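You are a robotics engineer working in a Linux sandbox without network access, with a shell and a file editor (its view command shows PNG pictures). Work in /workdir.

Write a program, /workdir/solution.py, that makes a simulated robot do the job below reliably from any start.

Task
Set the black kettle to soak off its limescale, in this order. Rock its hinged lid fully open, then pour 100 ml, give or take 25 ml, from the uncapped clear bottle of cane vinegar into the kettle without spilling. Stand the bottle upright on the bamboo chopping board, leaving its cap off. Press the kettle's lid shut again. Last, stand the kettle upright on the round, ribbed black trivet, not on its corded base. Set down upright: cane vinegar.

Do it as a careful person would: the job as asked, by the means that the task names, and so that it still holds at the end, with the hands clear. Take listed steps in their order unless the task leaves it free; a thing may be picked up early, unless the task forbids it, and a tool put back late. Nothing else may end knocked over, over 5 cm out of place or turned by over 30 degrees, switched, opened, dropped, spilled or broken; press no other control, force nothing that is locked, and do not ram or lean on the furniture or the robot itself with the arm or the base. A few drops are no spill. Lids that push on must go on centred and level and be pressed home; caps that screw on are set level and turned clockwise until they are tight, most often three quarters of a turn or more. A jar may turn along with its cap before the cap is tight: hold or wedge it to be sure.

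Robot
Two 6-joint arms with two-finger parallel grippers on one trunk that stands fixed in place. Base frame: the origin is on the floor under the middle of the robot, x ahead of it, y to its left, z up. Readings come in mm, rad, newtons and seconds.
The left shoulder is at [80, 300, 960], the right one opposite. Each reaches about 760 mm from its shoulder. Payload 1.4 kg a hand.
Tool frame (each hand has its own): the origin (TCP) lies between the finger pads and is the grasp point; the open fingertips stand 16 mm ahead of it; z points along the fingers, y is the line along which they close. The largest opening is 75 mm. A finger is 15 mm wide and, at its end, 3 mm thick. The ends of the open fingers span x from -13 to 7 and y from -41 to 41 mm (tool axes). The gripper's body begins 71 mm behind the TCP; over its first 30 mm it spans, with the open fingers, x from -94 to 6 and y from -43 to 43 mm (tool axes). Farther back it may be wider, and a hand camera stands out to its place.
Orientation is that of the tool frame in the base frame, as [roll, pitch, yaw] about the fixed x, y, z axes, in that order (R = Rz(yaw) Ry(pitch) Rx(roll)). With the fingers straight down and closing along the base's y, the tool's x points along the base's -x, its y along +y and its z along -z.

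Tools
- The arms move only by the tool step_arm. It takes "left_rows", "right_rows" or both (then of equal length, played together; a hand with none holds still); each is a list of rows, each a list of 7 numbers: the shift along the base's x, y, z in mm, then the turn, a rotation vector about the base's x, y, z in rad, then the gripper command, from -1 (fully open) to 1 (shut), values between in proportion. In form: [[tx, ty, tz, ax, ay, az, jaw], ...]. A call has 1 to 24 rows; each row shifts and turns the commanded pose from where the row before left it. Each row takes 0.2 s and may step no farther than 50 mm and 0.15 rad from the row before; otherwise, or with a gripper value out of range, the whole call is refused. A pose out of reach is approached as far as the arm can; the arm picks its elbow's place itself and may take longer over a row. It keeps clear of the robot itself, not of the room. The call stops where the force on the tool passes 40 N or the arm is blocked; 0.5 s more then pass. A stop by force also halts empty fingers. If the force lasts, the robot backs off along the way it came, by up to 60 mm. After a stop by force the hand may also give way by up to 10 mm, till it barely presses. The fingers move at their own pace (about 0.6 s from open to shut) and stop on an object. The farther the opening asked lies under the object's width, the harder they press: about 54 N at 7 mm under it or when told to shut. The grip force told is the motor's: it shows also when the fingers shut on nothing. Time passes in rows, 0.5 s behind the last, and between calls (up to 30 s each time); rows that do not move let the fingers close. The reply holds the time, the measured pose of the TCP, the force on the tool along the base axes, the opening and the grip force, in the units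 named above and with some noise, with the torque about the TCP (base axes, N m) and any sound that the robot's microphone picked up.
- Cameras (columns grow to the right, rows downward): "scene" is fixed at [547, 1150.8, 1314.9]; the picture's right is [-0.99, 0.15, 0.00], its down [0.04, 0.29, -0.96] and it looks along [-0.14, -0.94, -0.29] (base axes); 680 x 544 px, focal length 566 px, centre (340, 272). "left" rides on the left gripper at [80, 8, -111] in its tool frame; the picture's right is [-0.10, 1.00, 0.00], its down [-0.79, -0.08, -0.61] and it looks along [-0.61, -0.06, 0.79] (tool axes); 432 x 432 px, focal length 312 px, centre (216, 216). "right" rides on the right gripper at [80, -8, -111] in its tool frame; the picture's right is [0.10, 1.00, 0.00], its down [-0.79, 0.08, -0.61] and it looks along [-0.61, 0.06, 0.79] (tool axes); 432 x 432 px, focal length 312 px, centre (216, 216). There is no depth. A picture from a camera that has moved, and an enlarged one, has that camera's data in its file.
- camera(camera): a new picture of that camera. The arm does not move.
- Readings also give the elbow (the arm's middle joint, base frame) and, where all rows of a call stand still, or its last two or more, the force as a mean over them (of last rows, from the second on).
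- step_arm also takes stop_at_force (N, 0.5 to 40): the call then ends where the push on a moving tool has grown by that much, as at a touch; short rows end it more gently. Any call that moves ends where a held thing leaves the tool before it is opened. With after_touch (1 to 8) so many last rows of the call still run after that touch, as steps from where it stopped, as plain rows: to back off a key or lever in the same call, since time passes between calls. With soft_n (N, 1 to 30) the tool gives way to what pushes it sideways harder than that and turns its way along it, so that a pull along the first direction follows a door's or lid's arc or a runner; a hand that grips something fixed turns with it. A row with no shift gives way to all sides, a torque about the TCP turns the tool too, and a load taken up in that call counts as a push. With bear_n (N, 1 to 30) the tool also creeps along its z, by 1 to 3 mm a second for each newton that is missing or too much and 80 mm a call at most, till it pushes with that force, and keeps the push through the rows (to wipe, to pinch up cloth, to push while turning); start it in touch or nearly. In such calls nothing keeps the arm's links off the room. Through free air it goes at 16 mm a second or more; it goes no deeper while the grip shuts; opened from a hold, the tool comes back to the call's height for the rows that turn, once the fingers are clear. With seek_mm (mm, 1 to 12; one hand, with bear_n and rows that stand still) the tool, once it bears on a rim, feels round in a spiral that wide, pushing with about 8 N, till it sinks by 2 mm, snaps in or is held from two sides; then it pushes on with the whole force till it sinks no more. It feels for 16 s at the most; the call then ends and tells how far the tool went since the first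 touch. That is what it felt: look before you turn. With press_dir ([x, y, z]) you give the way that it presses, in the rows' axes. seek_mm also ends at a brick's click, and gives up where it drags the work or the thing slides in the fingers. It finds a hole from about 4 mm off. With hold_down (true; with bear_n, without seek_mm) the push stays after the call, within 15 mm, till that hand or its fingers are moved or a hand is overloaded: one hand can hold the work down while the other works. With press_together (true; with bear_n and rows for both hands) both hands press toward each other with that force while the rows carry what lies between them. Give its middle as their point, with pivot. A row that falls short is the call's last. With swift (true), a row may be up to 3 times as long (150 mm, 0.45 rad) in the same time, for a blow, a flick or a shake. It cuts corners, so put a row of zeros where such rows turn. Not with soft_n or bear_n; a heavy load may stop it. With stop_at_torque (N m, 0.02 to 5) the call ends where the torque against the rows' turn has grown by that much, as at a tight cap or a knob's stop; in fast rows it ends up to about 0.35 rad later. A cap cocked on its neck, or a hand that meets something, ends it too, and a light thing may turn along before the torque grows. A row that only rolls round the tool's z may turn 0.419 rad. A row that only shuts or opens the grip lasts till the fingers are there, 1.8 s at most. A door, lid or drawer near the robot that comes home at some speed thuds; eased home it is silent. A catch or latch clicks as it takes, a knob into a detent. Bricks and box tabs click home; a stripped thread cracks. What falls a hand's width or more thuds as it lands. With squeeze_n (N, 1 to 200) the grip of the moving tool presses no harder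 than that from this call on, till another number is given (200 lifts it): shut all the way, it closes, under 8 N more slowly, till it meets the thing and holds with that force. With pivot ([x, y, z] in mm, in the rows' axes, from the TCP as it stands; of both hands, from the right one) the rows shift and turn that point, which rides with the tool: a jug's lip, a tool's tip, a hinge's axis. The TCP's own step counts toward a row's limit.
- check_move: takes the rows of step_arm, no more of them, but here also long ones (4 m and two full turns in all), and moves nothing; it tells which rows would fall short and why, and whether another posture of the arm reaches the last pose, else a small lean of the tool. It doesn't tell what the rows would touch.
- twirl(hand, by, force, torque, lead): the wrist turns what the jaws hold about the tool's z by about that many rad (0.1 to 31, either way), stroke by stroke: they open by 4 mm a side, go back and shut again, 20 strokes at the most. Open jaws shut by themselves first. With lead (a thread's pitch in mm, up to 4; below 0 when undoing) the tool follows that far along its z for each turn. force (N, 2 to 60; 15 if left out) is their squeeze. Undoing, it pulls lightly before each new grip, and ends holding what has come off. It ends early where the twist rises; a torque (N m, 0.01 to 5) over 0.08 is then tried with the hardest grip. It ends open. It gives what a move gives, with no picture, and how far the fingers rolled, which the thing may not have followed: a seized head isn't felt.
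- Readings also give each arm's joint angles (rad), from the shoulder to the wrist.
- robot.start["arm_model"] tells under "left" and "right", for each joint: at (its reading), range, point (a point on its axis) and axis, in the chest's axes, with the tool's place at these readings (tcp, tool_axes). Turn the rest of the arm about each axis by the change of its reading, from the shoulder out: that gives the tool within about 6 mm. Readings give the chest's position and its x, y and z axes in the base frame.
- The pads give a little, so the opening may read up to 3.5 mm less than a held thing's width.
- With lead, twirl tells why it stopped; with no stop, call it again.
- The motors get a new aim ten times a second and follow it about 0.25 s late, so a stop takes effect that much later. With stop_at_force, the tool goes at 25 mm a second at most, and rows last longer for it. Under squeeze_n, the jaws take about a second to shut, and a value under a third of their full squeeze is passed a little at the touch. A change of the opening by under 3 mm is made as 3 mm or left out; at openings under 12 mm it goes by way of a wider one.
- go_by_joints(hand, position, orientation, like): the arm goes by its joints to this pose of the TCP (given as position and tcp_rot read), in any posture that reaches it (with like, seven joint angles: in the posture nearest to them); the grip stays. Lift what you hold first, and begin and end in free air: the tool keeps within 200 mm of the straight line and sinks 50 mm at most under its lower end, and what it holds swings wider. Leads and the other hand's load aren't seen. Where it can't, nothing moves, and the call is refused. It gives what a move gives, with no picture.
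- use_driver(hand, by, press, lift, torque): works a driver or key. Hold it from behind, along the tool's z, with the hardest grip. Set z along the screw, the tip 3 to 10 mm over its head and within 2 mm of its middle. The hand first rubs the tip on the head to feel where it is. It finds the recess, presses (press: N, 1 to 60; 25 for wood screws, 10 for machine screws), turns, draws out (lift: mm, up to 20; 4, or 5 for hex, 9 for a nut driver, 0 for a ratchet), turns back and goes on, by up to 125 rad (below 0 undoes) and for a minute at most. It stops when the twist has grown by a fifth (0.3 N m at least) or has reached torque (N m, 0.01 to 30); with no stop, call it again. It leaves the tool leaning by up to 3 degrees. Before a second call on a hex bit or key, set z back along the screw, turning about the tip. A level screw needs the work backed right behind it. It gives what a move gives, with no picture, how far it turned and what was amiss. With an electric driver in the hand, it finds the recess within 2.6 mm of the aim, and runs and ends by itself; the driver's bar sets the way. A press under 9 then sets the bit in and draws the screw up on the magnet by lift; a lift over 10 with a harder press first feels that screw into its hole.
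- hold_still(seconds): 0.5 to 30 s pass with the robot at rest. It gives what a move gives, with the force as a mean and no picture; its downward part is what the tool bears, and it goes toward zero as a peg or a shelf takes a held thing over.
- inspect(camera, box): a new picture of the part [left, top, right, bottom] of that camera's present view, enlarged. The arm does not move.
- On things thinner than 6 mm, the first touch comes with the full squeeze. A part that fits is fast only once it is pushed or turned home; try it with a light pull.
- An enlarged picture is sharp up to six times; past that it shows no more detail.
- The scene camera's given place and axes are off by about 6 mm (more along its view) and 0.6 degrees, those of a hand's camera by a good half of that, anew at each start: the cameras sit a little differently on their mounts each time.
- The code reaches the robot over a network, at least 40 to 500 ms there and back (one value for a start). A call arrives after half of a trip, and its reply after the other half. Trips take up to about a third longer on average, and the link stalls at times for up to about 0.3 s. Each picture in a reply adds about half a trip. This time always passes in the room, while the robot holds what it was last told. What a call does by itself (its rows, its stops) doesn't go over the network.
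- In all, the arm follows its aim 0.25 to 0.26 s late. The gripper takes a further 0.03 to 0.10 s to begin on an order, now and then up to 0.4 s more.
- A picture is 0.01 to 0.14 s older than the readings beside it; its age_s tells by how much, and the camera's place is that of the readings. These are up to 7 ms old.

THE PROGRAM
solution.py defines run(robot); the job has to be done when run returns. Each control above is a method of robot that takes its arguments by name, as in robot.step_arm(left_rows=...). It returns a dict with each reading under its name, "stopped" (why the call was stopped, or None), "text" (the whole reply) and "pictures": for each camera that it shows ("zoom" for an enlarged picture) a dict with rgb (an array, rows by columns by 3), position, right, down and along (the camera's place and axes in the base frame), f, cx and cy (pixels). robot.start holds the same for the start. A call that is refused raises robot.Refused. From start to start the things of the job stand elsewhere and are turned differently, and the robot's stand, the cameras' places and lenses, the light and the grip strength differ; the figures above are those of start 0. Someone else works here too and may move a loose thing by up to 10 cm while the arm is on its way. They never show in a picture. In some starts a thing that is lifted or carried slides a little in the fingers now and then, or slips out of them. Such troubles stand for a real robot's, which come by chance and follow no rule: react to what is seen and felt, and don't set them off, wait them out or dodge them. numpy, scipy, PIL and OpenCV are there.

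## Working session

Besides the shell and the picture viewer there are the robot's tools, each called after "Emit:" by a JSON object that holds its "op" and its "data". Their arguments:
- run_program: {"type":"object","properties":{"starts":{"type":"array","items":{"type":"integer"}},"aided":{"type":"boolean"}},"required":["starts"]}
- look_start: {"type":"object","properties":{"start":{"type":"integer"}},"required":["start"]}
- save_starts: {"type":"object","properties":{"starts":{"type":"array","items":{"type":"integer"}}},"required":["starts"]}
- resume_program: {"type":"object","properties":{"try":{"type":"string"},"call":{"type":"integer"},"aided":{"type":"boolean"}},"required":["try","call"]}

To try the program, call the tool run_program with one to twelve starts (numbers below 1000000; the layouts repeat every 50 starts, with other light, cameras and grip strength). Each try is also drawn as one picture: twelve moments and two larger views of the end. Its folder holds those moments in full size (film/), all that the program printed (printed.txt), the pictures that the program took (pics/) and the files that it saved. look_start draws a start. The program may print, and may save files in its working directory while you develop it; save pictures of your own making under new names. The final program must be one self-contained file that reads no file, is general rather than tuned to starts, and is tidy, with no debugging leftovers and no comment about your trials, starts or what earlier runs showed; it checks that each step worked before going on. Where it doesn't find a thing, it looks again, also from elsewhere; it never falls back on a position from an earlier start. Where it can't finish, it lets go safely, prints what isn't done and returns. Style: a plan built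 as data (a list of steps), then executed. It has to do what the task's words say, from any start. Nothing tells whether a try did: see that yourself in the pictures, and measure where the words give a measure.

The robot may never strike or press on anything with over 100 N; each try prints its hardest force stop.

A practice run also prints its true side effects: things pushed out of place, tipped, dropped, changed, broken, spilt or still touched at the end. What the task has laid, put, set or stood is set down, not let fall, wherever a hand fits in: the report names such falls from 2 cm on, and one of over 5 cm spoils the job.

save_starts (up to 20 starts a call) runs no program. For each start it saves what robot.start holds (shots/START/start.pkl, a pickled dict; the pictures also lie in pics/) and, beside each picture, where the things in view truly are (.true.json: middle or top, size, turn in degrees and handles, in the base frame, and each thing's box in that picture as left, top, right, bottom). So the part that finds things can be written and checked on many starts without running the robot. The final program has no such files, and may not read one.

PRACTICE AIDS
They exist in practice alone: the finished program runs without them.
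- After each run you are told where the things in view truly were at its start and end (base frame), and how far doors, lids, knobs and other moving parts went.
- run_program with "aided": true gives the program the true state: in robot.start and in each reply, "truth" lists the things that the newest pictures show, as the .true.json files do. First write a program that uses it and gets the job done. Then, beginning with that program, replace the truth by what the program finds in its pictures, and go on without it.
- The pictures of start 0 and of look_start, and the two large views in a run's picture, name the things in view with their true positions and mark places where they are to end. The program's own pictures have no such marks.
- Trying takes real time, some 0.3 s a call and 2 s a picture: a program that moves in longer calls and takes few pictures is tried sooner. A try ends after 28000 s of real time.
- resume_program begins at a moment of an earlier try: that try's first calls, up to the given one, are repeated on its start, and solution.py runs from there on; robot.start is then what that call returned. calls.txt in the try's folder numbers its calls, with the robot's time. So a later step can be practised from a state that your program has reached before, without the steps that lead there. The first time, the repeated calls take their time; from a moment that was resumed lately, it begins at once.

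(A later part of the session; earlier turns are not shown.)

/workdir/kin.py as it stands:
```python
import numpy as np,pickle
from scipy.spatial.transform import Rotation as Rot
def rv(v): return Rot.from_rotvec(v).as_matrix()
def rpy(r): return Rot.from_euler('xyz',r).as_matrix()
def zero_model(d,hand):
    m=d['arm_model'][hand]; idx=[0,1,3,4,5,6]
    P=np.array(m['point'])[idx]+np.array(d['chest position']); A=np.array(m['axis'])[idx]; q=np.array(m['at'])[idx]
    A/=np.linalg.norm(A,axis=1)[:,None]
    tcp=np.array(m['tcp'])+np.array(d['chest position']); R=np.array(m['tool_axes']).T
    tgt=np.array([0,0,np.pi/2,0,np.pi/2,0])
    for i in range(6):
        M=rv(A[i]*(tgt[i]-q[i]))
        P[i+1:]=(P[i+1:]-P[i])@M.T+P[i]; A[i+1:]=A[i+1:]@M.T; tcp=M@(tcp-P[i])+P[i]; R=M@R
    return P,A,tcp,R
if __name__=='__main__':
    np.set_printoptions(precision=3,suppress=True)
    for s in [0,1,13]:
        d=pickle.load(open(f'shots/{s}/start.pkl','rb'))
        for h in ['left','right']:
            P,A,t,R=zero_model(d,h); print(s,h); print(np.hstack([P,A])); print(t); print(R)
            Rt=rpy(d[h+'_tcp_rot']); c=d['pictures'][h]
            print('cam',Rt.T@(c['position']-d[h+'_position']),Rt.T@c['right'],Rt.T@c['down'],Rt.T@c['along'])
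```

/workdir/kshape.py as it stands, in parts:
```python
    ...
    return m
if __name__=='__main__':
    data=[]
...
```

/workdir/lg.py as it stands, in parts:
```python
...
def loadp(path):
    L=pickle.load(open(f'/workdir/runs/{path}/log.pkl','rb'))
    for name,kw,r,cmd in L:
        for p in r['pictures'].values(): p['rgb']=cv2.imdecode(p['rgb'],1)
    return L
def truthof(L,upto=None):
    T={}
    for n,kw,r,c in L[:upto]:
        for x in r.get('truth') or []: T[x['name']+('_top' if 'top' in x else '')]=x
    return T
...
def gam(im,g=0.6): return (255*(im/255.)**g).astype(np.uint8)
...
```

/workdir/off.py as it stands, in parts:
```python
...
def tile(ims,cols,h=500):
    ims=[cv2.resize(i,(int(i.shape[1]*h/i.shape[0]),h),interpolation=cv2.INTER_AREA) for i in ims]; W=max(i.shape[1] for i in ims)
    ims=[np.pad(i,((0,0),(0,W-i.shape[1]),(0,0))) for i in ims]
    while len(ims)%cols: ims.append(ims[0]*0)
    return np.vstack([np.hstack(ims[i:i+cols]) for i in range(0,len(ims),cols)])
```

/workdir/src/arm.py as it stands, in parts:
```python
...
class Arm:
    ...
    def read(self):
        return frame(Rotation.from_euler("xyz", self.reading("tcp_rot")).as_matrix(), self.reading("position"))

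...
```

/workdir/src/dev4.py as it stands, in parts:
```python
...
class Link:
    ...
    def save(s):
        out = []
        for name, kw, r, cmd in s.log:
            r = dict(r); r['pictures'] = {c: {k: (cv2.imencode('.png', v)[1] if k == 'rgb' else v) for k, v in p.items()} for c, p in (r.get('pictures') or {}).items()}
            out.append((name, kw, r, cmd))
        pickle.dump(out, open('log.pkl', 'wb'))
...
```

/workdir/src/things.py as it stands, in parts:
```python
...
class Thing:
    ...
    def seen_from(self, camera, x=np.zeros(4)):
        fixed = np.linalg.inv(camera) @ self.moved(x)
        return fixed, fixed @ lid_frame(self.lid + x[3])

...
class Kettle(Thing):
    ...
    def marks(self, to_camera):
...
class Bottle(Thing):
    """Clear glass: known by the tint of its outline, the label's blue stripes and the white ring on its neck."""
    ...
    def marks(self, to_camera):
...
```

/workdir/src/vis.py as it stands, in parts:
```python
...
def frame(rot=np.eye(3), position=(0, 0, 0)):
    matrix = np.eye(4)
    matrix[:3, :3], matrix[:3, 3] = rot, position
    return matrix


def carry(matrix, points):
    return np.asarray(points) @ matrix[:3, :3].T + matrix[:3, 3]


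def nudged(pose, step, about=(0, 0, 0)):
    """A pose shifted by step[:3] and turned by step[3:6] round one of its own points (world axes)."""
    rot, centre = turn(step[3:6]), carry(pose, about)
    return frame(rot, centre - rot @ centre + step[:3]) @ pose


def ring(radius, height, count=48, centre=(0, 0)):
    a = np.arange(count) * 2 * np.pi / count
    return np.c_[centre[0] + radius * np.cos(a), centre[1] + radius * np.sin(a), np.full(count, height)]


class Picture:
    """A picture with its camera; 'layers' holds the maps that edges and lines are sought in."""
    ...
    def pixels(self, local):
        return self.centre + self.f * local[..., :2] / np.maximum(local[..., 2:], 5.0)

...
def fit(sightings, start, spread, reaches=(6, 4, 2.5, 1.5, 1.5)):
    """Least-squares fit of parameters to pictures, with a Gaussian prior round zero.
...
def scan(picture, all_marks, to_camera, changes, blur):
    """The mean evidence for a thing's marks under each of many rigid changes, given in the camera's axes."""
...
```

```bash
cd /workdir && cat runs/022_start1/printed.txt | cut -c1-260; ls runs/022_start1 runs/022_start1/pics | tr '\n' ' '
```

```text
MARK 7 t 13.7 get_ready
   survey kettle 0.58 [ 512. -242.  900.] err [-9. -2.] tilt 0 yaw 2 lid -1/-0.0
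   survey trivet 0.62 [491.   2. 900.] err [-12. -21.] tilt 0
   survey bottle 0.82 [661. 137. 900.] err [-5.  0.] tilt 0
MARK 11 t 13.7 survey
   look 13 kettle share 0.86 x [ 0.3  0.5  1.4  0.9 -0.2 -0.2  0.7  0.4 -0.2  0.9] err [-9. -2.] tilt 0 yaw 2 lid -1/-0.0
   look 15 kettle share 0.87 x [ 0.2  0.3  0.2  0.2  0.3  0.2 -0.3 -0.7 -0.3 -0.4] err [-1.  2.] tilt 0 yaw 0 lid 0/-0.0
   look 18 kettle share 0.89 x [-0.2 -0.  -0.2 -0.1 -0.1 -0.  -0.1  0.3 -0.2 -0.3] err [-3. -3.] tilt 0 yaw -0 lid -0/-0.0
   23 pinch t 28.5 p [ 506. -257. 1123.] off [ 0.7  0.9 -1.9] [0.2 0.2 0.1] lag 2 gap 22.6 ofs [ 0.3  1.2 -0.7  1.7 -0.5 -0.4]
      kettle err [-4. -1.] tilt 0 yaw -1 lid -1/0.0 bottle err [-5.  0.] tilt 0
   look 28 kettle share 0.91 x [ 0.2 -0.3 -0.3 -0.1 -0.9 -0.3 -0.3  0.8 -0.5  0.2] err [-3. -6.] tilt 0 yaw -2 lid -1/-0.0
   look 30 kettle share 0.72 x [ 0.3 -0.   0.1  0.3 -0.5  0.2  0.7 -0.8  1.6 -0. ] err [-5.  2.] tilt 0 yaw -6 lid -0/-0.0
   look 33 kettle share 0.86 x [-0.  -0.3 -0.1 -0.3 -1.   0.  -0.  -0.1  2.2 -0.2] err [-1. -3.] tilt 0 yaw -3 lid -0/-0.0
   38 pinch t 50.2 p [ 500. -225. 1125.] off [ 1.3 -0.3  0.3] [ 0.1 -0.   0.1] lag 3 gap 22.6 ofs [ 0.5  0.8 -0.4  1.4 -2.3 -0.5]
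      kettle err [-1. -3.] tilt 0 yaw 1 lid -1/0.1 bottle err [-5.  0.] tilt 0
   look 43 kettle share 0.80 x [ 0.   0.5  0.5  0.6 -0.2 -0.4  0.3  0.3 -0.1  0.1] err [-5. -6.] tilt 0 yaw 1 lid -1/-0.0
MARK 43 t 59.2 turn_kettle
   look 45 kettle share 0.73 x [ 0.1 -0.  -0.5  0.2  0.2 -0.1  0.8 -0.1 -0.2  0.1] err [-2. -4.] tilt 0 yaw 0 lid -1/-0.0
   look 49 kettle share 0.79 x [-0.1  0.3 -0.3 -0.2 -0.1 -0.2 -0.7  0.1 -0.3  0.1] err [ 3. -4.] tilt 0 yaw -0 lid -0/-0.0
   54 pinch t 73.8 p [ 516. -210. 1120.] off [ 0.6  0.4 -2.8] [-0.1  0.3  0.1] lag 1 gap 22.9 ofs [ 0.5  1.3 -1.   2.2 -2.4 -1.2]
      kettle err [ 0. -4.] tilt 0 yaw -1 lid -0/0.0 bottle err [-5.  0.] tilt 0
   look 60 kettle share 0.72 x [ 0.1 -0.4 -0.9 -0.2  0.3  1.2 -0.4 -0.5 -0.  -0.1] err [ 1. -3.] tilt 0 yaw -2 lid 82/81.9
MARK 60 t 81.7 open_lid
   look 63 trivet share 0.95 x [-0.2  0.2  1.3  0.4 -0.2  0.2  0.7  1.6 -0.   0. ] err [-12. -21.] tilt 0
   weigh 74 joints [ 0.19  0.41 -0.03] sd [0.13 0.31 0.15] band [1.87 1.33 0.42] F -1.10
MARK 75 t 118.3 weigh_empty_hand
   look 77 bottle share 0.81 x [-0.2 -1.9 -0.  -0.6 -0.1  0.3  0.5  0.3  0.   0. ] err [-5.  0.] tilt 0
   look 79 bottle share 0.79 x [-0.  -0.2 -0.4 -0.4 -0.1 -0.2 -0.4  0.2 -0.   0. ] err [1. 4.] tilt 0
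   look 84 bottle share 0.82 x [ 0.1  0.1  0.6  0.7  0.1 -0.   0.9 -0.4 -0.   0. ] err [-1.  6.] tilt 0
   89 pinch t 137.5 p [ 669.  141. 1079.] off [ 0.5 -0.3  0.7] [ 0.  -0.1 -0. ] lag 3 gap 27.1 ofs [-0.2 -3.7  4.6 -4.7  0.3  0.7]
      kettle err [-2. -6.] tilt 0 yaw -2 lid 82/81.9 bottle err [2. 4.] tilt 0
   97 down t 148.3 p [ 500.   21. 1090.] off [-0.2 -0.4 -5.5] [-0.2 -0.7 -0. ] lag 6 gap 27.1 ofs [-0.2 -3.7  4.6 -4.7  0.3  0.7]
      kettle err [-2. -6.] tilt 0 yaw -2 lid 82/81.9 bottle err [171. 129.] tilt 2
   look 101 bottle share 0.83 x [-0.  -0.7 -1.2 -1.1 -0.1 -0.  -0.2  0.3  0.   0. ] err [5. 7.] tilt 0
MARK 102 t 157.2 bottle_to_trivet
   look 104 bottle share 0.60 x [ 0.1  0.6  0.   0.3 -0.  -0.2 -0.6 -0.8 -0.   0. ] err [4. 8.] tilt 0
   look 106 bottle share 0.74 x [ 0.1  0.3 -0.3  0.3  0.  -0.3  0.3 -0.1  0.   0. ] err [-3. -2.] tilt 0
   look 109 bottle share 0.76 x [-0.  -0.2 -0.3  0.  -0.  -0.1  0.2  0.2 -0.   0. ] err [-1. -2.] tilt 0
   114 pinch t 172.1 p [ 496.   14. 1015.] off [-0.5  0.8 -2.3] [-0.1  0.4  0.2] lag 2 gap 56.7 ofs [ 0.5  1.7 -1.5  3.2 -2.4 -0.4]
      kettle err [-2. -6.] tilt 0 yaw -2 lid 82/81.9 bottle err [-1.  0.] tilt 1
   weigh 132 joints [2.28 2.1  2.13] sd [0.17 0.31 0.1 ] band [2.05 0.92 0.5 ] F -2.29
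   137 tip 91.9 short -0.28 t 221.8 p [ 489. -107. 1169.] off [-1.1 -0.9  8.4] [ 0.2 -0.5 -0.2] lag 11 gap 56.5 ofs [ 0.5  1.7 -1.5  3.2 -2.4 -0.4]
     true {'name': 'cane vinegar bottle', 'centre': [485.0, -108.0, 1170.0], 'size': [58.0, 58.0, 203.0], 'yaw': 19.0, 'tilt': 93, 'foot_top_z': [1124.0, 1215.0]} [ 488.51 -111.64 1167.49]
   weigh 149 joints [ 1.1  -0.3   1.49] sd [0.15 0.33 0.05] band [1.96 1.26 0.45] F -1.56
   poured 2.018 0.766 92.201 -3.799
   153 down t 251.3 p [ 498.   14. 1015.] off [ 1.1  0.9 -2.8] [ 0.7 -0.9 -0.1] lag 19 gap 56.4 ofs [ 0.5  1.7 -1.5  3.2 -2.4 -0.4]
      kettle err [-2. -6.] tilt 0 yaw -2 lid 82/81.8 bottle err [-2. -1.] tilt 1
   look 157 bottle share 0.71 x [ 0.1  0.1 -0.1  0.3 -0.  -0.3  0.5  0.2  0.   0. ] err [-4. -3.] tilt 0
MARK 158 t 260.4 pour
   spot [661. 328. 918.] room 70 score 0.42
   look 161 bottle share 0.67 x [-0.4  0.6  0.2  0.5  0.2  0.5  0.4  0.8  0.   0. ] err [-1. -1.] tilt 0
   look 163 bottle share 0.80 x [-0.1 -0.3 -0.6 -0.6 -0.2 -0.3 -0.1  0.3  0.   0. ] err [3. 9.] tilt 0
   look 168 bottle share 0.84 x [ 0.1  0.3  0.5  0.7  0.  -0.2  0.4 -0.3  0.   0. ] err [ 3. 11.] tilt 0
   171 pinch t 279.6 p [ 504.   24. 1098.] off [ 1.3 -0.3  2.4] [-0.2 -0.4 -0.2] lag 2 gap 26.8 ofs [-0.4 -3.8  4.1 -4.9  0.4  0.7]
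      kettle err [-2. -6.] tilt 0 yaw -2 lid 82/81.8 bottle err [ 4. 10.] tilt 0
   180 down t 292.0 p [ 666.  328. 1102.] off [4.3 0.7 6.4] [ 0.  -2.7  0.1] lag 21 gap 26.8 ofs [-0.4 -3.8  4.1 -4.9  0.4  0.7]
      kettle err [-2. -6.] tilt 0 yaw -2 lid 82/81.8 bottle err [-156. -305.] tilt 2
   look 184 bottle share 0.81 x [ 0.1  0.4 -0.1 -0.2  0.1 -0.2 -1.1 -0.3 -0.   0. ] err [10. -1.] tilt 0
MARK 185 t 300.5 bottle_to_board
   look 187 kettle share 0.71 x [-0.3 -0.3 -0.1 -0.4  0.3  0.5 -0.3  0.4  0.4  0.6] err [-2. -6.] tilt 0 yaw -2 lid 82/81.8
   look 189 kettle share 0.72 x [ 0.  -0.6 -0.7 -0.3  1.   0.1 -0.  -0.4 -1.4 -0.3] err [-6. -1.] tilt 0 yaw 2 lid 83/81.8
   look 192 kettle share 0.78 x [-0.4  0.2  0.   0.1  0.1  0.2  0.1  0.5 -0.3  0. ] err [-6. -4.] tilt 0 yaw -1 lid 82/81.8
   195 pinch t 316.1 p [ 534. -295. 1176.] off [0.2 0.8 0.7] [ 0.1 -0.1 -0.1] lag 5 gap 22.9 ofs [ 0.3  1.2 -1.6  2.8 -1.1 -0. ]
      kettle err [-5. -2.] tilt 0 yaw -1 lid 82/81.9 bottle err [ 3. -3.] tilt 0
  heard 197 ['heard: click']
   look 203 kettle share 0.72 x [ 0.4  0.3  0.6  0.7 -0.9 -1.7  0.5  0.1  0.2 -0.1] err [-7. -5.] tilt 0 yaw 2 lid 0/-0.0
MARK 203 t 327.6 shut_lid
   look 205 kettle share 0.67 x [ 0.  -0.7  0.6 -0.6 -0.3 -0.1  0.   0.5 -0.1  0.3] err [-4. -5.] tilt 0 yaw 2 lid -1/-0.0
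   look 209 kettle share 0.97 x [-0.1 -0.1 -0.4 -0.1  0.7  0.9 -0.1 -0.3 -0.4 -0.1] err [-4.  1.] tilt 0 yaw 1 lid -0/-0.0
   look 214 kettle share 0.99 x [-0.4  0.2 -0.2  0.1 -0.1  0.3 -0.   0.5 -0.1  0. ] err [-5. -1.] tilt 0 yaw 1 lid -0/-0.0
   219 pinch t 347.9 p [ 559. -335. 1036.] off [ 2.5  0.4 -0.1] [-0.3 -0.5  0.5] lag 10 gap 22.9 ofs [ 0.3  1.1 -1.1  2.5 -1.5 -0.5]
      kettle err [-13.   1.] tilt 0 yaw -8 lid -0/-0.0 bottle err [ 3. -3.] tilt 0
  !! 221 stopped in row 17 (right hand): the arm was blocked; the commanded pose is now the measured one
Traceback (most recent call last):
  File "solution.py", line 1295, in run
    try: main(d, j)
         ~~~~^^^^^^
  File "solution.py", line 1300, in main
    getattr(j,step)(); d.mark(step)
    ~~~~~~~~~~~~~~~^^
  File "solution.py", line 1207, in kettle_to_trivet
    arm.send([arm.order_for(grip, s) for s in np.linspace(0.1, 1, 10)]
    ~~~~~~~~^^^^^^^^^^^^^^^^^^^^^^^^^^^^^^^^^^^^^^^^^^^^^^^^^^^^^^^^^^
  File "solution.py", line 404, in send
    raise Trouble(f"the {self.hand} arm stopped: {reply['stopped'] or 'out of reach'}")
<run_path>.Trouble: the right arm stopped: stopped in row 17 (right hand): the arm was blocked; the commanded pose is now the measured one
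runs/022_start1: calls.txt film film.png log.pkl o011_bottle.jpg o011_kettle.jpg o011_trivet.jpg o013_kettle.jpg o015_kettle.jpg o018_kettle.jpg o028_kettle.jpg o030_kettle.jpg o033_kettle.jpg o043_kettle.jpg o045_kettle.jpg o049_kettle.jpg o060_kettle.jpg o063_trivet.jpg o077_bottle.jpg o079_bottle.jpg o084_bottle.jpg o101_bottle.jpg o104_bottle.jpg o106_bottle.jpg o109_bottle.jpg o157_bottle.jpg o161_bottle.jpg o163_bottle.jpg o168_bottle.jpg o184_bottle.jpg o187_kettle.jpg o189_kettle.jpg o192_kettle.jpg o203_kettle.jpg o205_kettle.jpg o209_kettle.jpg o214_kettle.jpg pics printed.txt solution.py  runs/022_start1/pics: 000_left.json 000_left.png 000_right.json 000_right.png 000_scene.json 000_scene.png 003_left.json 003_left.png 008_right.json 008_right.png 010_zoom.json 010_zoom.png 011_zoom.json 011_zoom.png 012_zoom.json 012_zoom.png 013_zoom.json 013_zoom.png 015_right.json 015_right.png 018_right.json 018_right.png 021_right.json 021_right.png 028_zoom.json 028_zoom.png 033_right.json 033_right.png 036_right.json 036_right.png 039_right.json 039_right.png 046_zoom.json 046_zoom.png 051_right.json 051_right.png 054_right.json 054_right.png 058_right.json 058_right.png 066_zoom.json 066_zoom.png 071_zoom.json 071_zoom.png 072_right.json 072_right.png 076_right.json 076_right.png 095_left.json 095_left.png 097_left.json 097_left.png 103_left.json 103_left.png 110_zoom.json 110_zoom.png 119_zoom.json 119_zoom.png 122_left.json 122_left.png 126_right.json 126_right.png 128_right.json 128_right.png 132_right.json 132_right.png 138_zoom.json 138_zoom.png 166_zoom.json 166_zoom.png 184_zoom.json 184_zoom.png 187_right.json 187_right.png 190_scene.json 190_scene.png 192_left.json 192_left.png 194_left.json 194_left.png 200_left.json 200_left.png 204_zoom.json 204_zoom.png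 214_zoom.json 214_zoom.png 217_left.json 217_left.png 220_right.json 220_right.png 223_right.json 223_right.png 226_right.json 226_right.png 230_zoom.json 230_zoom.png 237_zoom.json 237_zoom.png 238_right.json 238_right.png 240_right.json 240_right.png 244_right.json 244_right.png 249_right.json 249_right.png 256_zoom.json 256_zoom.png 
```

View /workdir/runs/022_start1/film.png

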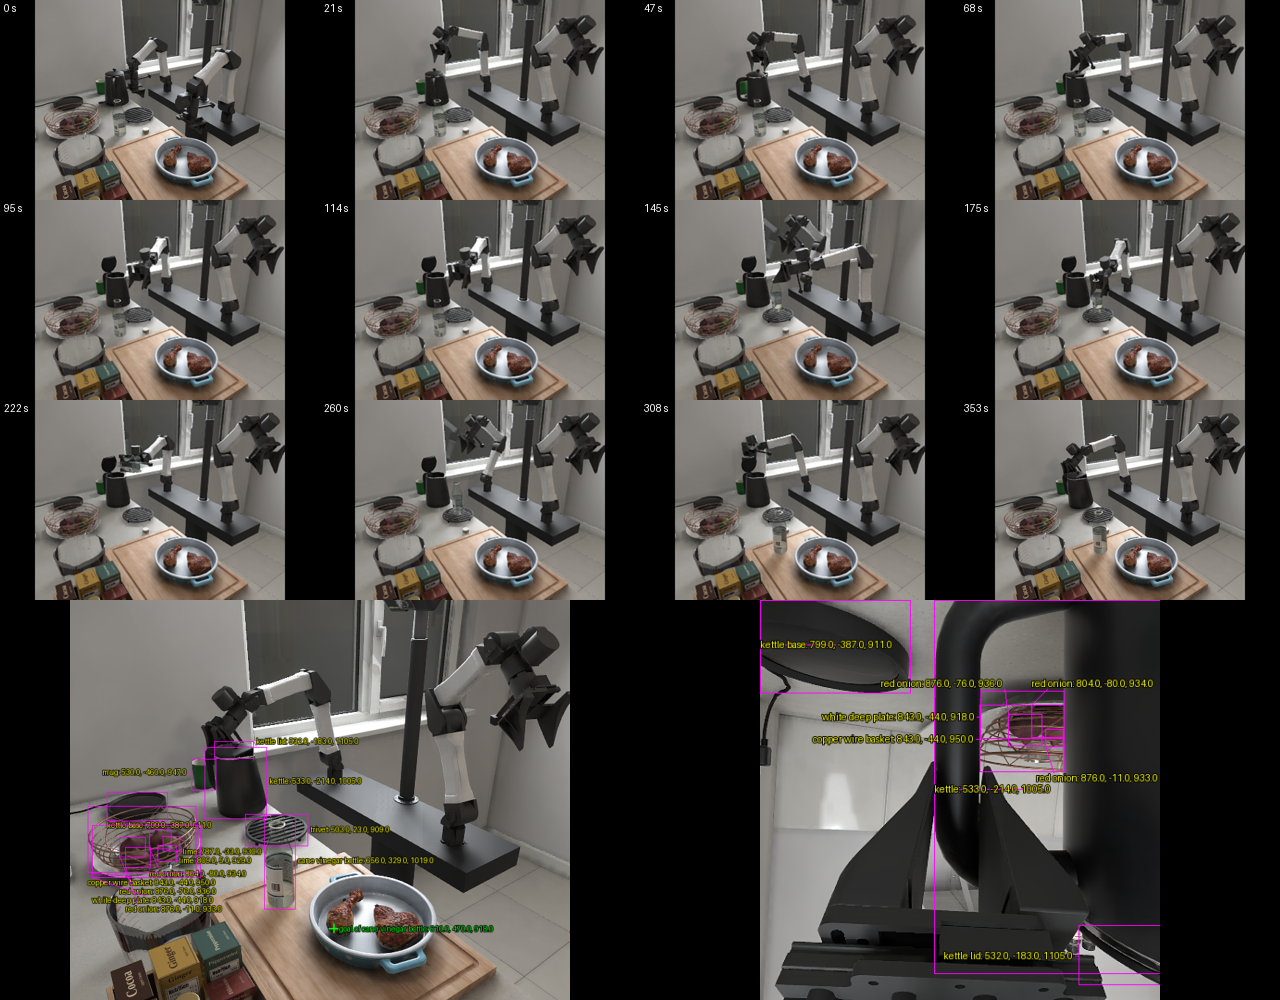

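```bash
cd /workdir && cat mont.py && cat lg.py off.py && python3 mont.py v/a.png 3 520 0.8 runs/022_start1/pics/138_zoom.png runs/022_start1/pics/166_zoom.png runs/022_start1/pics/184_zoom.png runs/022_start1/pics/214_zoom.png runs/022_start1/pics/132_right.png runs/022_start1/pics/187_right.png
```

```text
import sys,numpy as np,cv2
# mont.py out cols size gamma files...
out,cols,size,g=sys.argv[1],int(sys.argv[2]),int(sys.argv[3]),float(sys.argv[4]); ims=[]
for f in sys.argv[5:]:
    im=cv2.imread(f); s=size/im.shape[0]; im=cv2.resize(im,None,fx=s,fy=s,interpolation=cv2.INTER_AREA if s<1 else cv2.INTER_CUBIC)
    im=(255*(im/255.)**g).astype(np.uint8); cv2.putText(im,f.split('/')[-1][:-4],(3,14),0,0.5,(0,255,255),1); ims.append(im)
W=max(i.shape[1] for i in ims); H=max(i.shape[0] for i in ims)
ims=[np.pad(i,((0,H-i.shape[0]),(0,W-i.shape[1]),(0,0))) for i in ims]
while len(ims)%cols: ims.append(ims[0]*0)
cv2.imwrite(out,np.vstack([np.hstack(ims[i:i+cols]) for i in range(0,len(ims),cols)]))
exec(open('/workdir/src/kin.py').read())
import pickle,glob,json,sys
np.set_printoptions(precision=2,suppress=True,linewidth=200)
def load(run):
    f=glob.glob(f'/workdir/runs/{run}*/log.pkl')[0]
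    L=pickle.load(open(f,'rb'))
    for name,kw,r,cmd in L:
        for p in r['pictures'].values(): p['rgb']=cv2.imdecode(p['rgb'],1)
    return L
def proj(p,P):
    v=np.asarray(P,float)-p['position']; z=v@p['along']
    return np.stack([p['cx']+p['f']*(v@p['right'])/z,p['cy']+p['f']*(v@p['down'])/z],-1)
def loadp(path):
    L=pickle.load(open(f'/workdir/runs/{path}/log.pkl','rb'))
    for name,kw,r,cmd in L:
        for p in r['pictures'].values(): p['rgb']=cv2.imdecode(p['rgb'],1)
    return L
def truthof(L,upto=None):
    T={}
    for n,kw,r,c in L[:upto]:
        for x in r.get('truth') or []: T[x['name']+('_top' if 'top' in x else '')]=x
    return T
def pics(L): return [(i,kw.get('camera',c),c,p) for i,(n,kw,r,cmd) in enumerate(L) for c,p in r['pictures'].items()]
def gam(im,g=0.6): return (255*(im/255.)**g).astype(np.uint8)
def save(f,im): cv2.imwrite('/workdir/v/'+f,im[:,:,::-1])
exec(open('lg.py').read())
for f in ['vis','arm','things','eyes']: exec(open(f'src/{f}.py').read())
def overlay(pic,tc,thing):
    k=2 if pic.rgb.shape[0]<500 else 1.5
    im=cv2.resize(gam(pic.rgb,.75),None,fx=k,fy=k,interpolation=cv2.INTER_CUBIC); im[cv2.resize(pic.seen,im.shape[1::-1])<.5]//=2
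    for m,c in zip(thing.marks(tc),[(255,0,0),(255,128,0),(255,255,0),(255,255,0),(255,0,255)]):
        if len(m.points):
            for p in placed(pic,m,tc)[0]: cv2.circle(im,tuple(int(round(v)) for v in np.clip((p+.5)*k-.5,-999,2999)),1,c,-1)
    return im
def kaxis(T): return np.array(T['kettle']['centre'][:2])-28*heading(np.radians(T['kettle']['yaw']))[:2]
def tile(ims,cols,h=500):
    ims=[cv2.resize(i,(int(i.shape[1]*h/i.shape[0]),h),interpolation=cv2.INTER_AREA) for i in ims]; W=max(i.shape[1] for i in ims)
    ims=[np.pad(i,((0,0),(0,W-i.shape[1]),(0,0))) for i in ims]
    while len(ims)%cols: ims.append(ims[0]*0)
    return np.vstack([np.hstack(ims[i:i+cols]) for i in range(0,len(ims),cols)])
```

View /workdir/v/a.png

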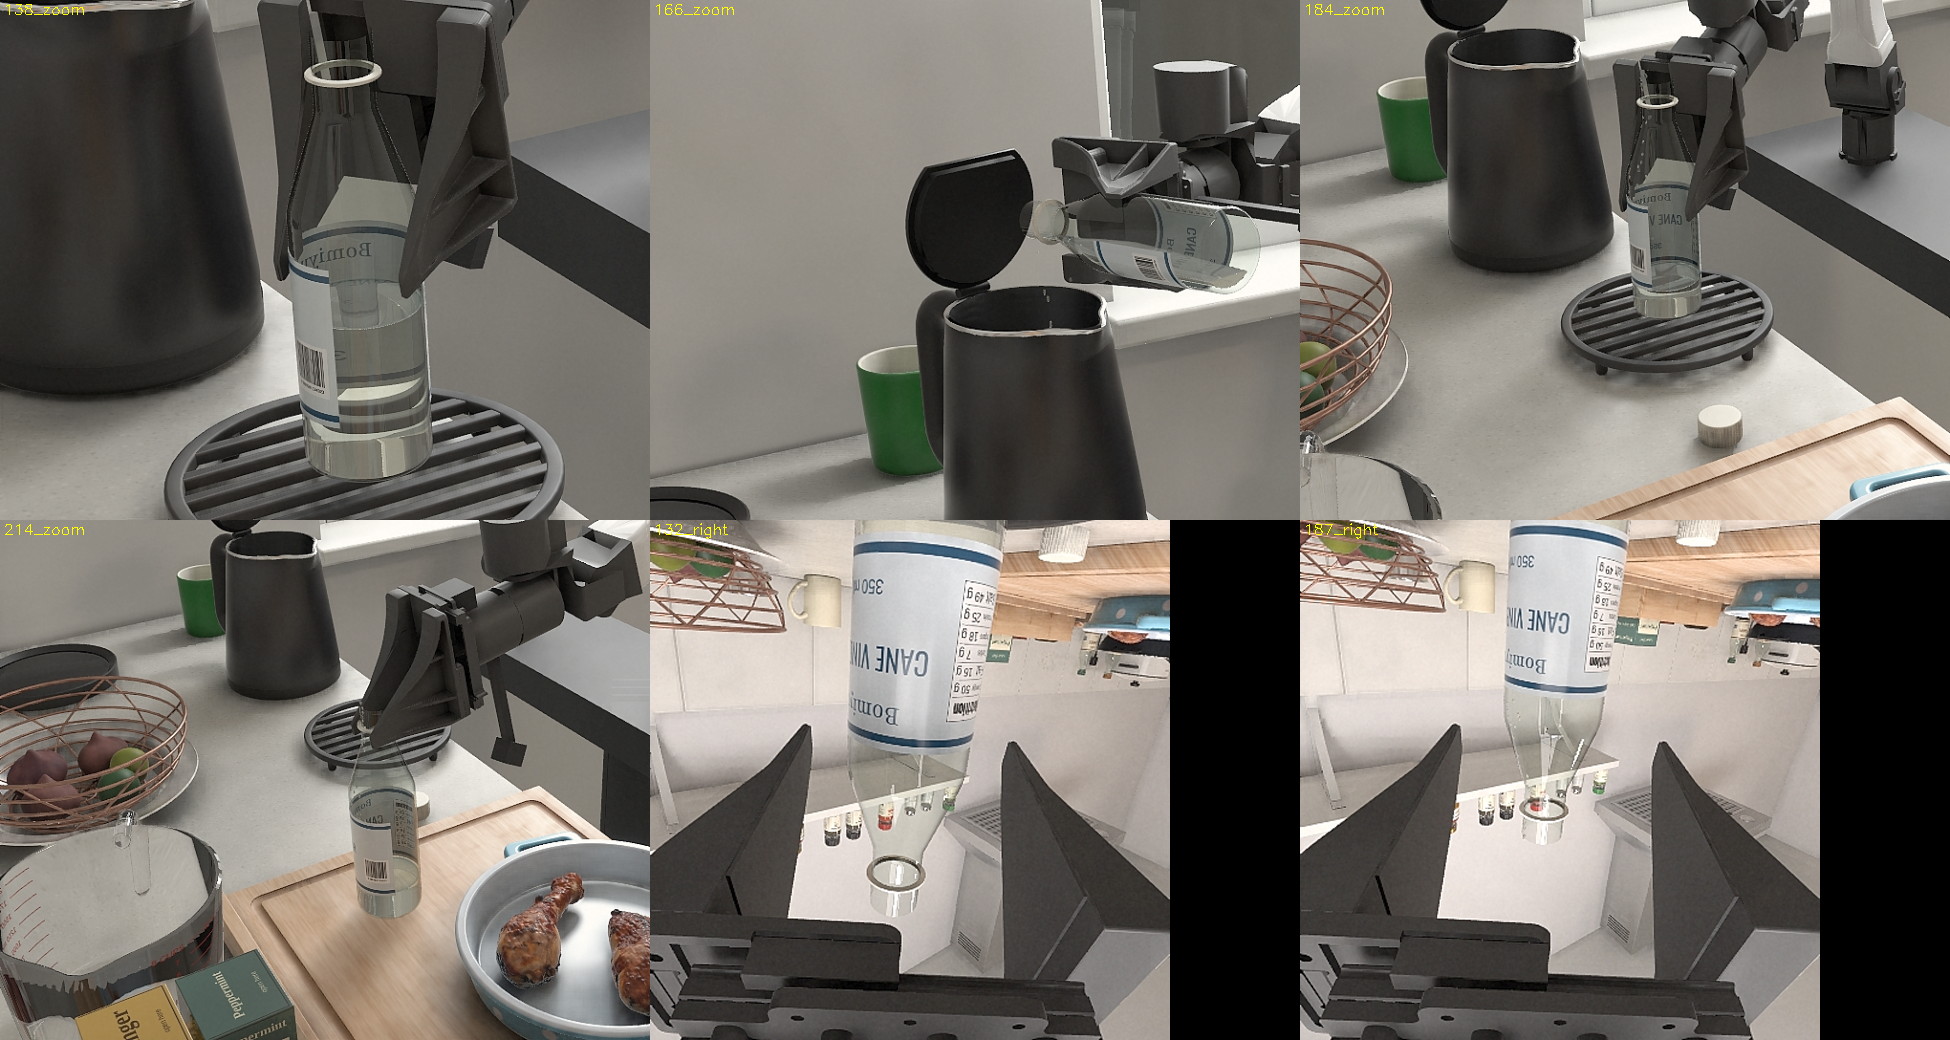

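```bash
cd /workdir && cat > lev.py <<'EOF'
exec(open('off.py').read())
def ruler(p,foot,k=2.2,box=None,pose=None):
    """crop round an upright bottle with a mm ruler on the near wall"""
    pic=Picture(p); b=Bottle(); b.pose=frame(position=foot)
    cam=pic.pose
    best=None
    here=b.seen_from(cam); span=np.arange(-30,31,2.)
    ch=np.array([frame(position=(u,v,0)) for u in span for v in span]); sc=scan(pic,b.marks(here),here,ch,2.0)
    c=ch[np.argmax(sc)]; tc0=c@here[0]
    x,sh,_=fit([(pic,b.marks,lambda x:[nudged(tc0,x,(0,0,100))]*2)],np.zeros(6),[5,5,12,.03,.03,.03],(6,4,3,2,1.5,1))
    tc=nudged(tc0,x,(0,0,100)); eye=np.linalg.inv(tc)[:3,3]; a=np.arctan2(eye[1],eye[0])
    P=pic.pixels(carry(tc,np.vstack([ring(40,-5),ring(40,135)]))); lo=P.min(0).astype(int); hi=P.max(0).astype(int)
    k=700/(hi-lo)[1]
    M=np.array([[k,0,-k*lo[0]],[0,k,-k*lo[1]]],float); im=cv2.warpAffine(gam(pic.rgb,.8),M,(int(k*(hi-lo)[0]),700),flags=cv2.INTER_CUBIC)
    for z in range(0,131,5):
        for da in (-1.2,-.6,0,.6,1.2):
            q=(pic.pixels(carry(tc,[28*np.cos(a+da),28*np.sin(a+da),z]))-lo)*k; cv2.circle(im,tuple(q.round().astype(int)),2 if z%10==0 else 1,(255,0,0),-1)
        if z%10==0: cv2.putText(im,str(z),tuple((q+(8,4)).astype(int)) if 0 else (2,int(((pic.pixels(carry(tc,[28*np.cos(a),28*np.sin(a),z]))-lo)*k)[1])+4),0,.45,(255,255,0),1)
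    return im,sh
if __name__=='__main__':
    L=loadp(sys.argv[1]); ims=[]
    for i in map(int,sys.argv[2:]):
        p=list(L[i][2]['pictures'].values())[0]; T=truthof(L,i+1); c=np.array(T['cane vinegar bottle']['centre'])-101.5*Z
        im,sh=ruler(p,c); print(i,c,sh); ims.append(im)
    save('a.png',tile(ims,len(ims),700))
EOF
python3 lev.py 022_start1 115 154 181 11 10
```

```text
115 [496.   12.  918.5] [np.float64(0.6923076923076923)]
154 [497.   13.  918.5] [np.float64(0.6307692307692307)]
181 [659.  330.  918.5] [np.float64(0.6785714285714286)]
11 [666.  137.  899.5] [np.float64(0.7282051282051282)]
10 [666.  137.  899.5] [np.float64(0.7538461538461538)]
```

View /workdir/v/a.png

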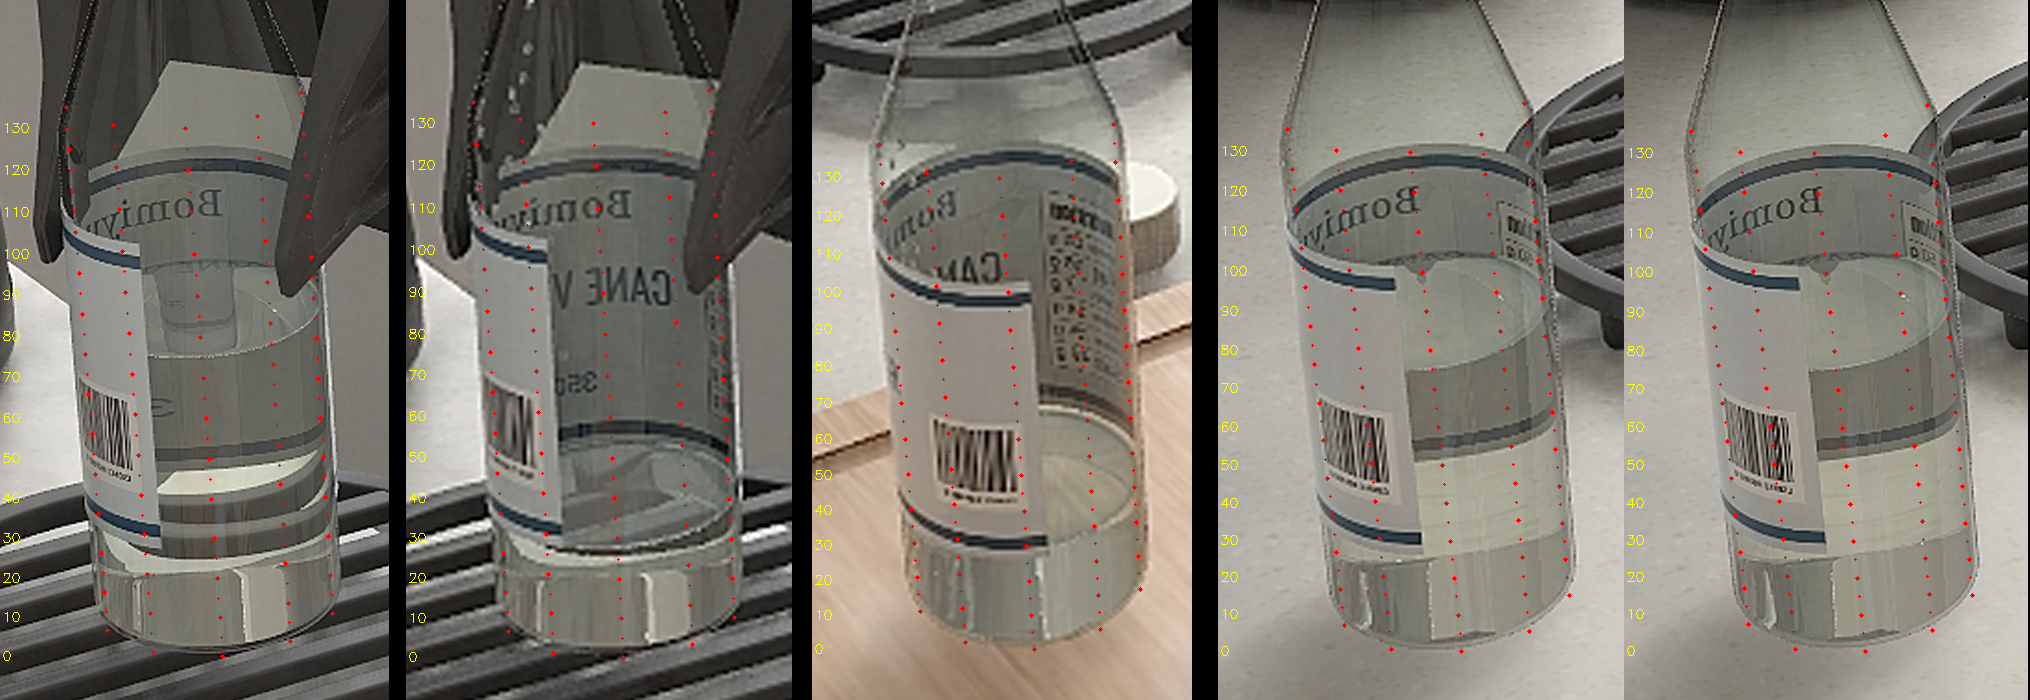

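```bash
cd /workdir && python3 - <<'EOF'
exec(open('lg.py').read())
L=loadp('022_start1')
for i in range(214,222):
    n,kw,r,c=L[i]
    rows=kw.get('right_rows')
    print(i,n,len(rows) if rows else '',np.round(np.sum(rows,0),2) if rows else '',r.get('t'),r.get('right_position'),r.get('right_tcp_rot'),r.get('right_force'),r.get('right_finger_gap'))
print(np.round(L[221][1]['right_rows'],3))
print(L[221][2]['text'][:600])
T=truthof(L); print(T['kettle']); print(truthof(L,215)['kettle'])
EOF
tail -5 runs/022_start1/calls.txt | cut -c1-200; python3 mont.py v/a.png 3 520 0.7 runs/022_start1/o209_kettle.jpg runs/022_start1/o214_kettle.jpg runs/022_start1/pics/256_zoom.png
```

```text
214 camera   None None None None None
215 step_arm 5 [38.23 12.82 -4.4  -0.   -0.    0.   -2.  ] 344.3 [550.0, -336.3, 1040.0] [3.117, 1.101, -2.904] [-6.4, -0.4, -1.3] 51.9
216 step_arm 1 [ 6.92  2.88  4.96 -0.   -0.02  0.01 -0.4 ] 345.1 [555.7, -335.0, 1041.2] [3.14, 1.108, -2.889] [-6.5, -0.2, -3.1] 51.9
217 step_arm 1 [ 1.73  1.6   3.93  0.   -0.02  0.01 -0.4 ] 345.9 [556.4, -334.6, 1042.4] [3.14, 1.114, -2.888] [-5.3, -1.4, -1.3] 51.9
218 step_arm 1 [ 1.1   1.23  2.84  0.   -0.01  0.01 -0.4 ] 346.9 [558.2, -333.0, 1043.0] [3.137, 1.12, -2.883] [-7.3, -0.9, -3.8] 51.9
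219 step_arm 1 [0. 0. 0. 0. 0. 0. 1.] 347.9 [560.2, -332.8, 1045.5] [-3.128, 1.134, -2.855] [-4.4, -0.4, -0.1] 22.9
220 inspect   None None None None None
221 step_arm 17 [  5.05  53.3  140.06   0.11  -0.25   0.08  17.  ] 352.5 [555.0, -299.8, 1057.1] [-3.128, 1.018, -2.833] [0.5, 0.5, -6.2] 22.8
[[ 1.96  1.51  8.62  0.01 -0.02  0.    1.  ]
 [ 1.75  1.54  8.69  0.01 -0.02  0.    1.  ]
 [ 1.54  1.57  8.74  0.01 -0.02  0.    1.  ]
 [ 1.34  1.6   8.8   0.01 -0.02  0.    1.  ]
 [ 1.13  1.63  8.85  0.01 -0.02  0.01  1.  ]
 [ 0.92  1.66  8.88  0.01 -0.02  0.01  1.  ]
 [ 0.7   1.69  8.92  0.01 -0.02  0.01  1.  ]
 [ 0.49  1.71  8.95  0.01 -0.02  0.01  1.  ]
 [ 0.28  1.74  8.97  0.01 -0.02  0.01  1.  ]
 [ 0.06  1.77  8.98  0.01 -0.02  0.01  1.  ]
 [-0.86  0.15  8.04 -0.   -0.    0.    1.  ]
 [-0.86  0.15  8.02 -0.   -0.   -0.    1.  ]
 [-0.87  0.15  7.99 -0.   -0.    0.    1.  ]
 [-0.87  0.15  7.96 -0.   -0.   -0.    1.  ]
 [-0.87  0.15  7.93  0.    0.    0.    1.  ]
 [-0.88  0.15  7.9   0.    0.    0.    1.  ]
 [ 0.11 35.96  3.83  0.02 -0.01  0.03  1.  ]]
t: 352.5
left_position: [127.3, 490.9, 1206.3]
left_tcp_rot: [-3.134, 0.759, -1.901]
left_force: [-0.2, 0.4, 0.5]
left_torque: [0.0, 0.0, -0.03]
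left_finger_gap: 75.0
left_grip_force: 0.1
left_joint angles: [-1.234, -0.377, 0.0, 1.236, 1.524, 1.567, 0.005]
left_elbow: [34.9, 226.9, 1205.0]
right_position: [555.0, -299.8, 1057.1]
right_tcp_rot: [-3.128, 1.018, -2.833]
right_force: [0.5, 0.5, -6.2]
right_torque: [-0.84, -0.39, -0.03]
right_finger_gap: 22.8
right_grip_force: 55.4
right_joint angles: [-0.087, 0.188, 0.0, 1.609, 0.363, 1.248, -0.216]
right_elbow: [129.1, -306.1, 1219.1]
right joint
{'name': 'kettle', 'centre': [533.0, -214.0, 1005.0], 'size': [219.0, 156.0, 196.0], 'yaw': -68.0, 'tilt': 5, 'foot_top_z': [899.0, 1111.0], 'handles': [[570.0, -300.0, 1021.0]]}
{'name': 'kettle', 'centre': [531.0, -246.0, 998.0], 'size': [219.0, 156.0, 196.0], 'yaw': -76.0, 'tilt': 0, 'foot_top_z': [900.0, 1096.0], 'handles': [[553.0, -336.0, 1013.0]]}
217 345.9 s step_arm
218 346.9 s step_arm
219 347.9 s step_arm
220 347.9 s inspect
221 352.5 s step_arm
```

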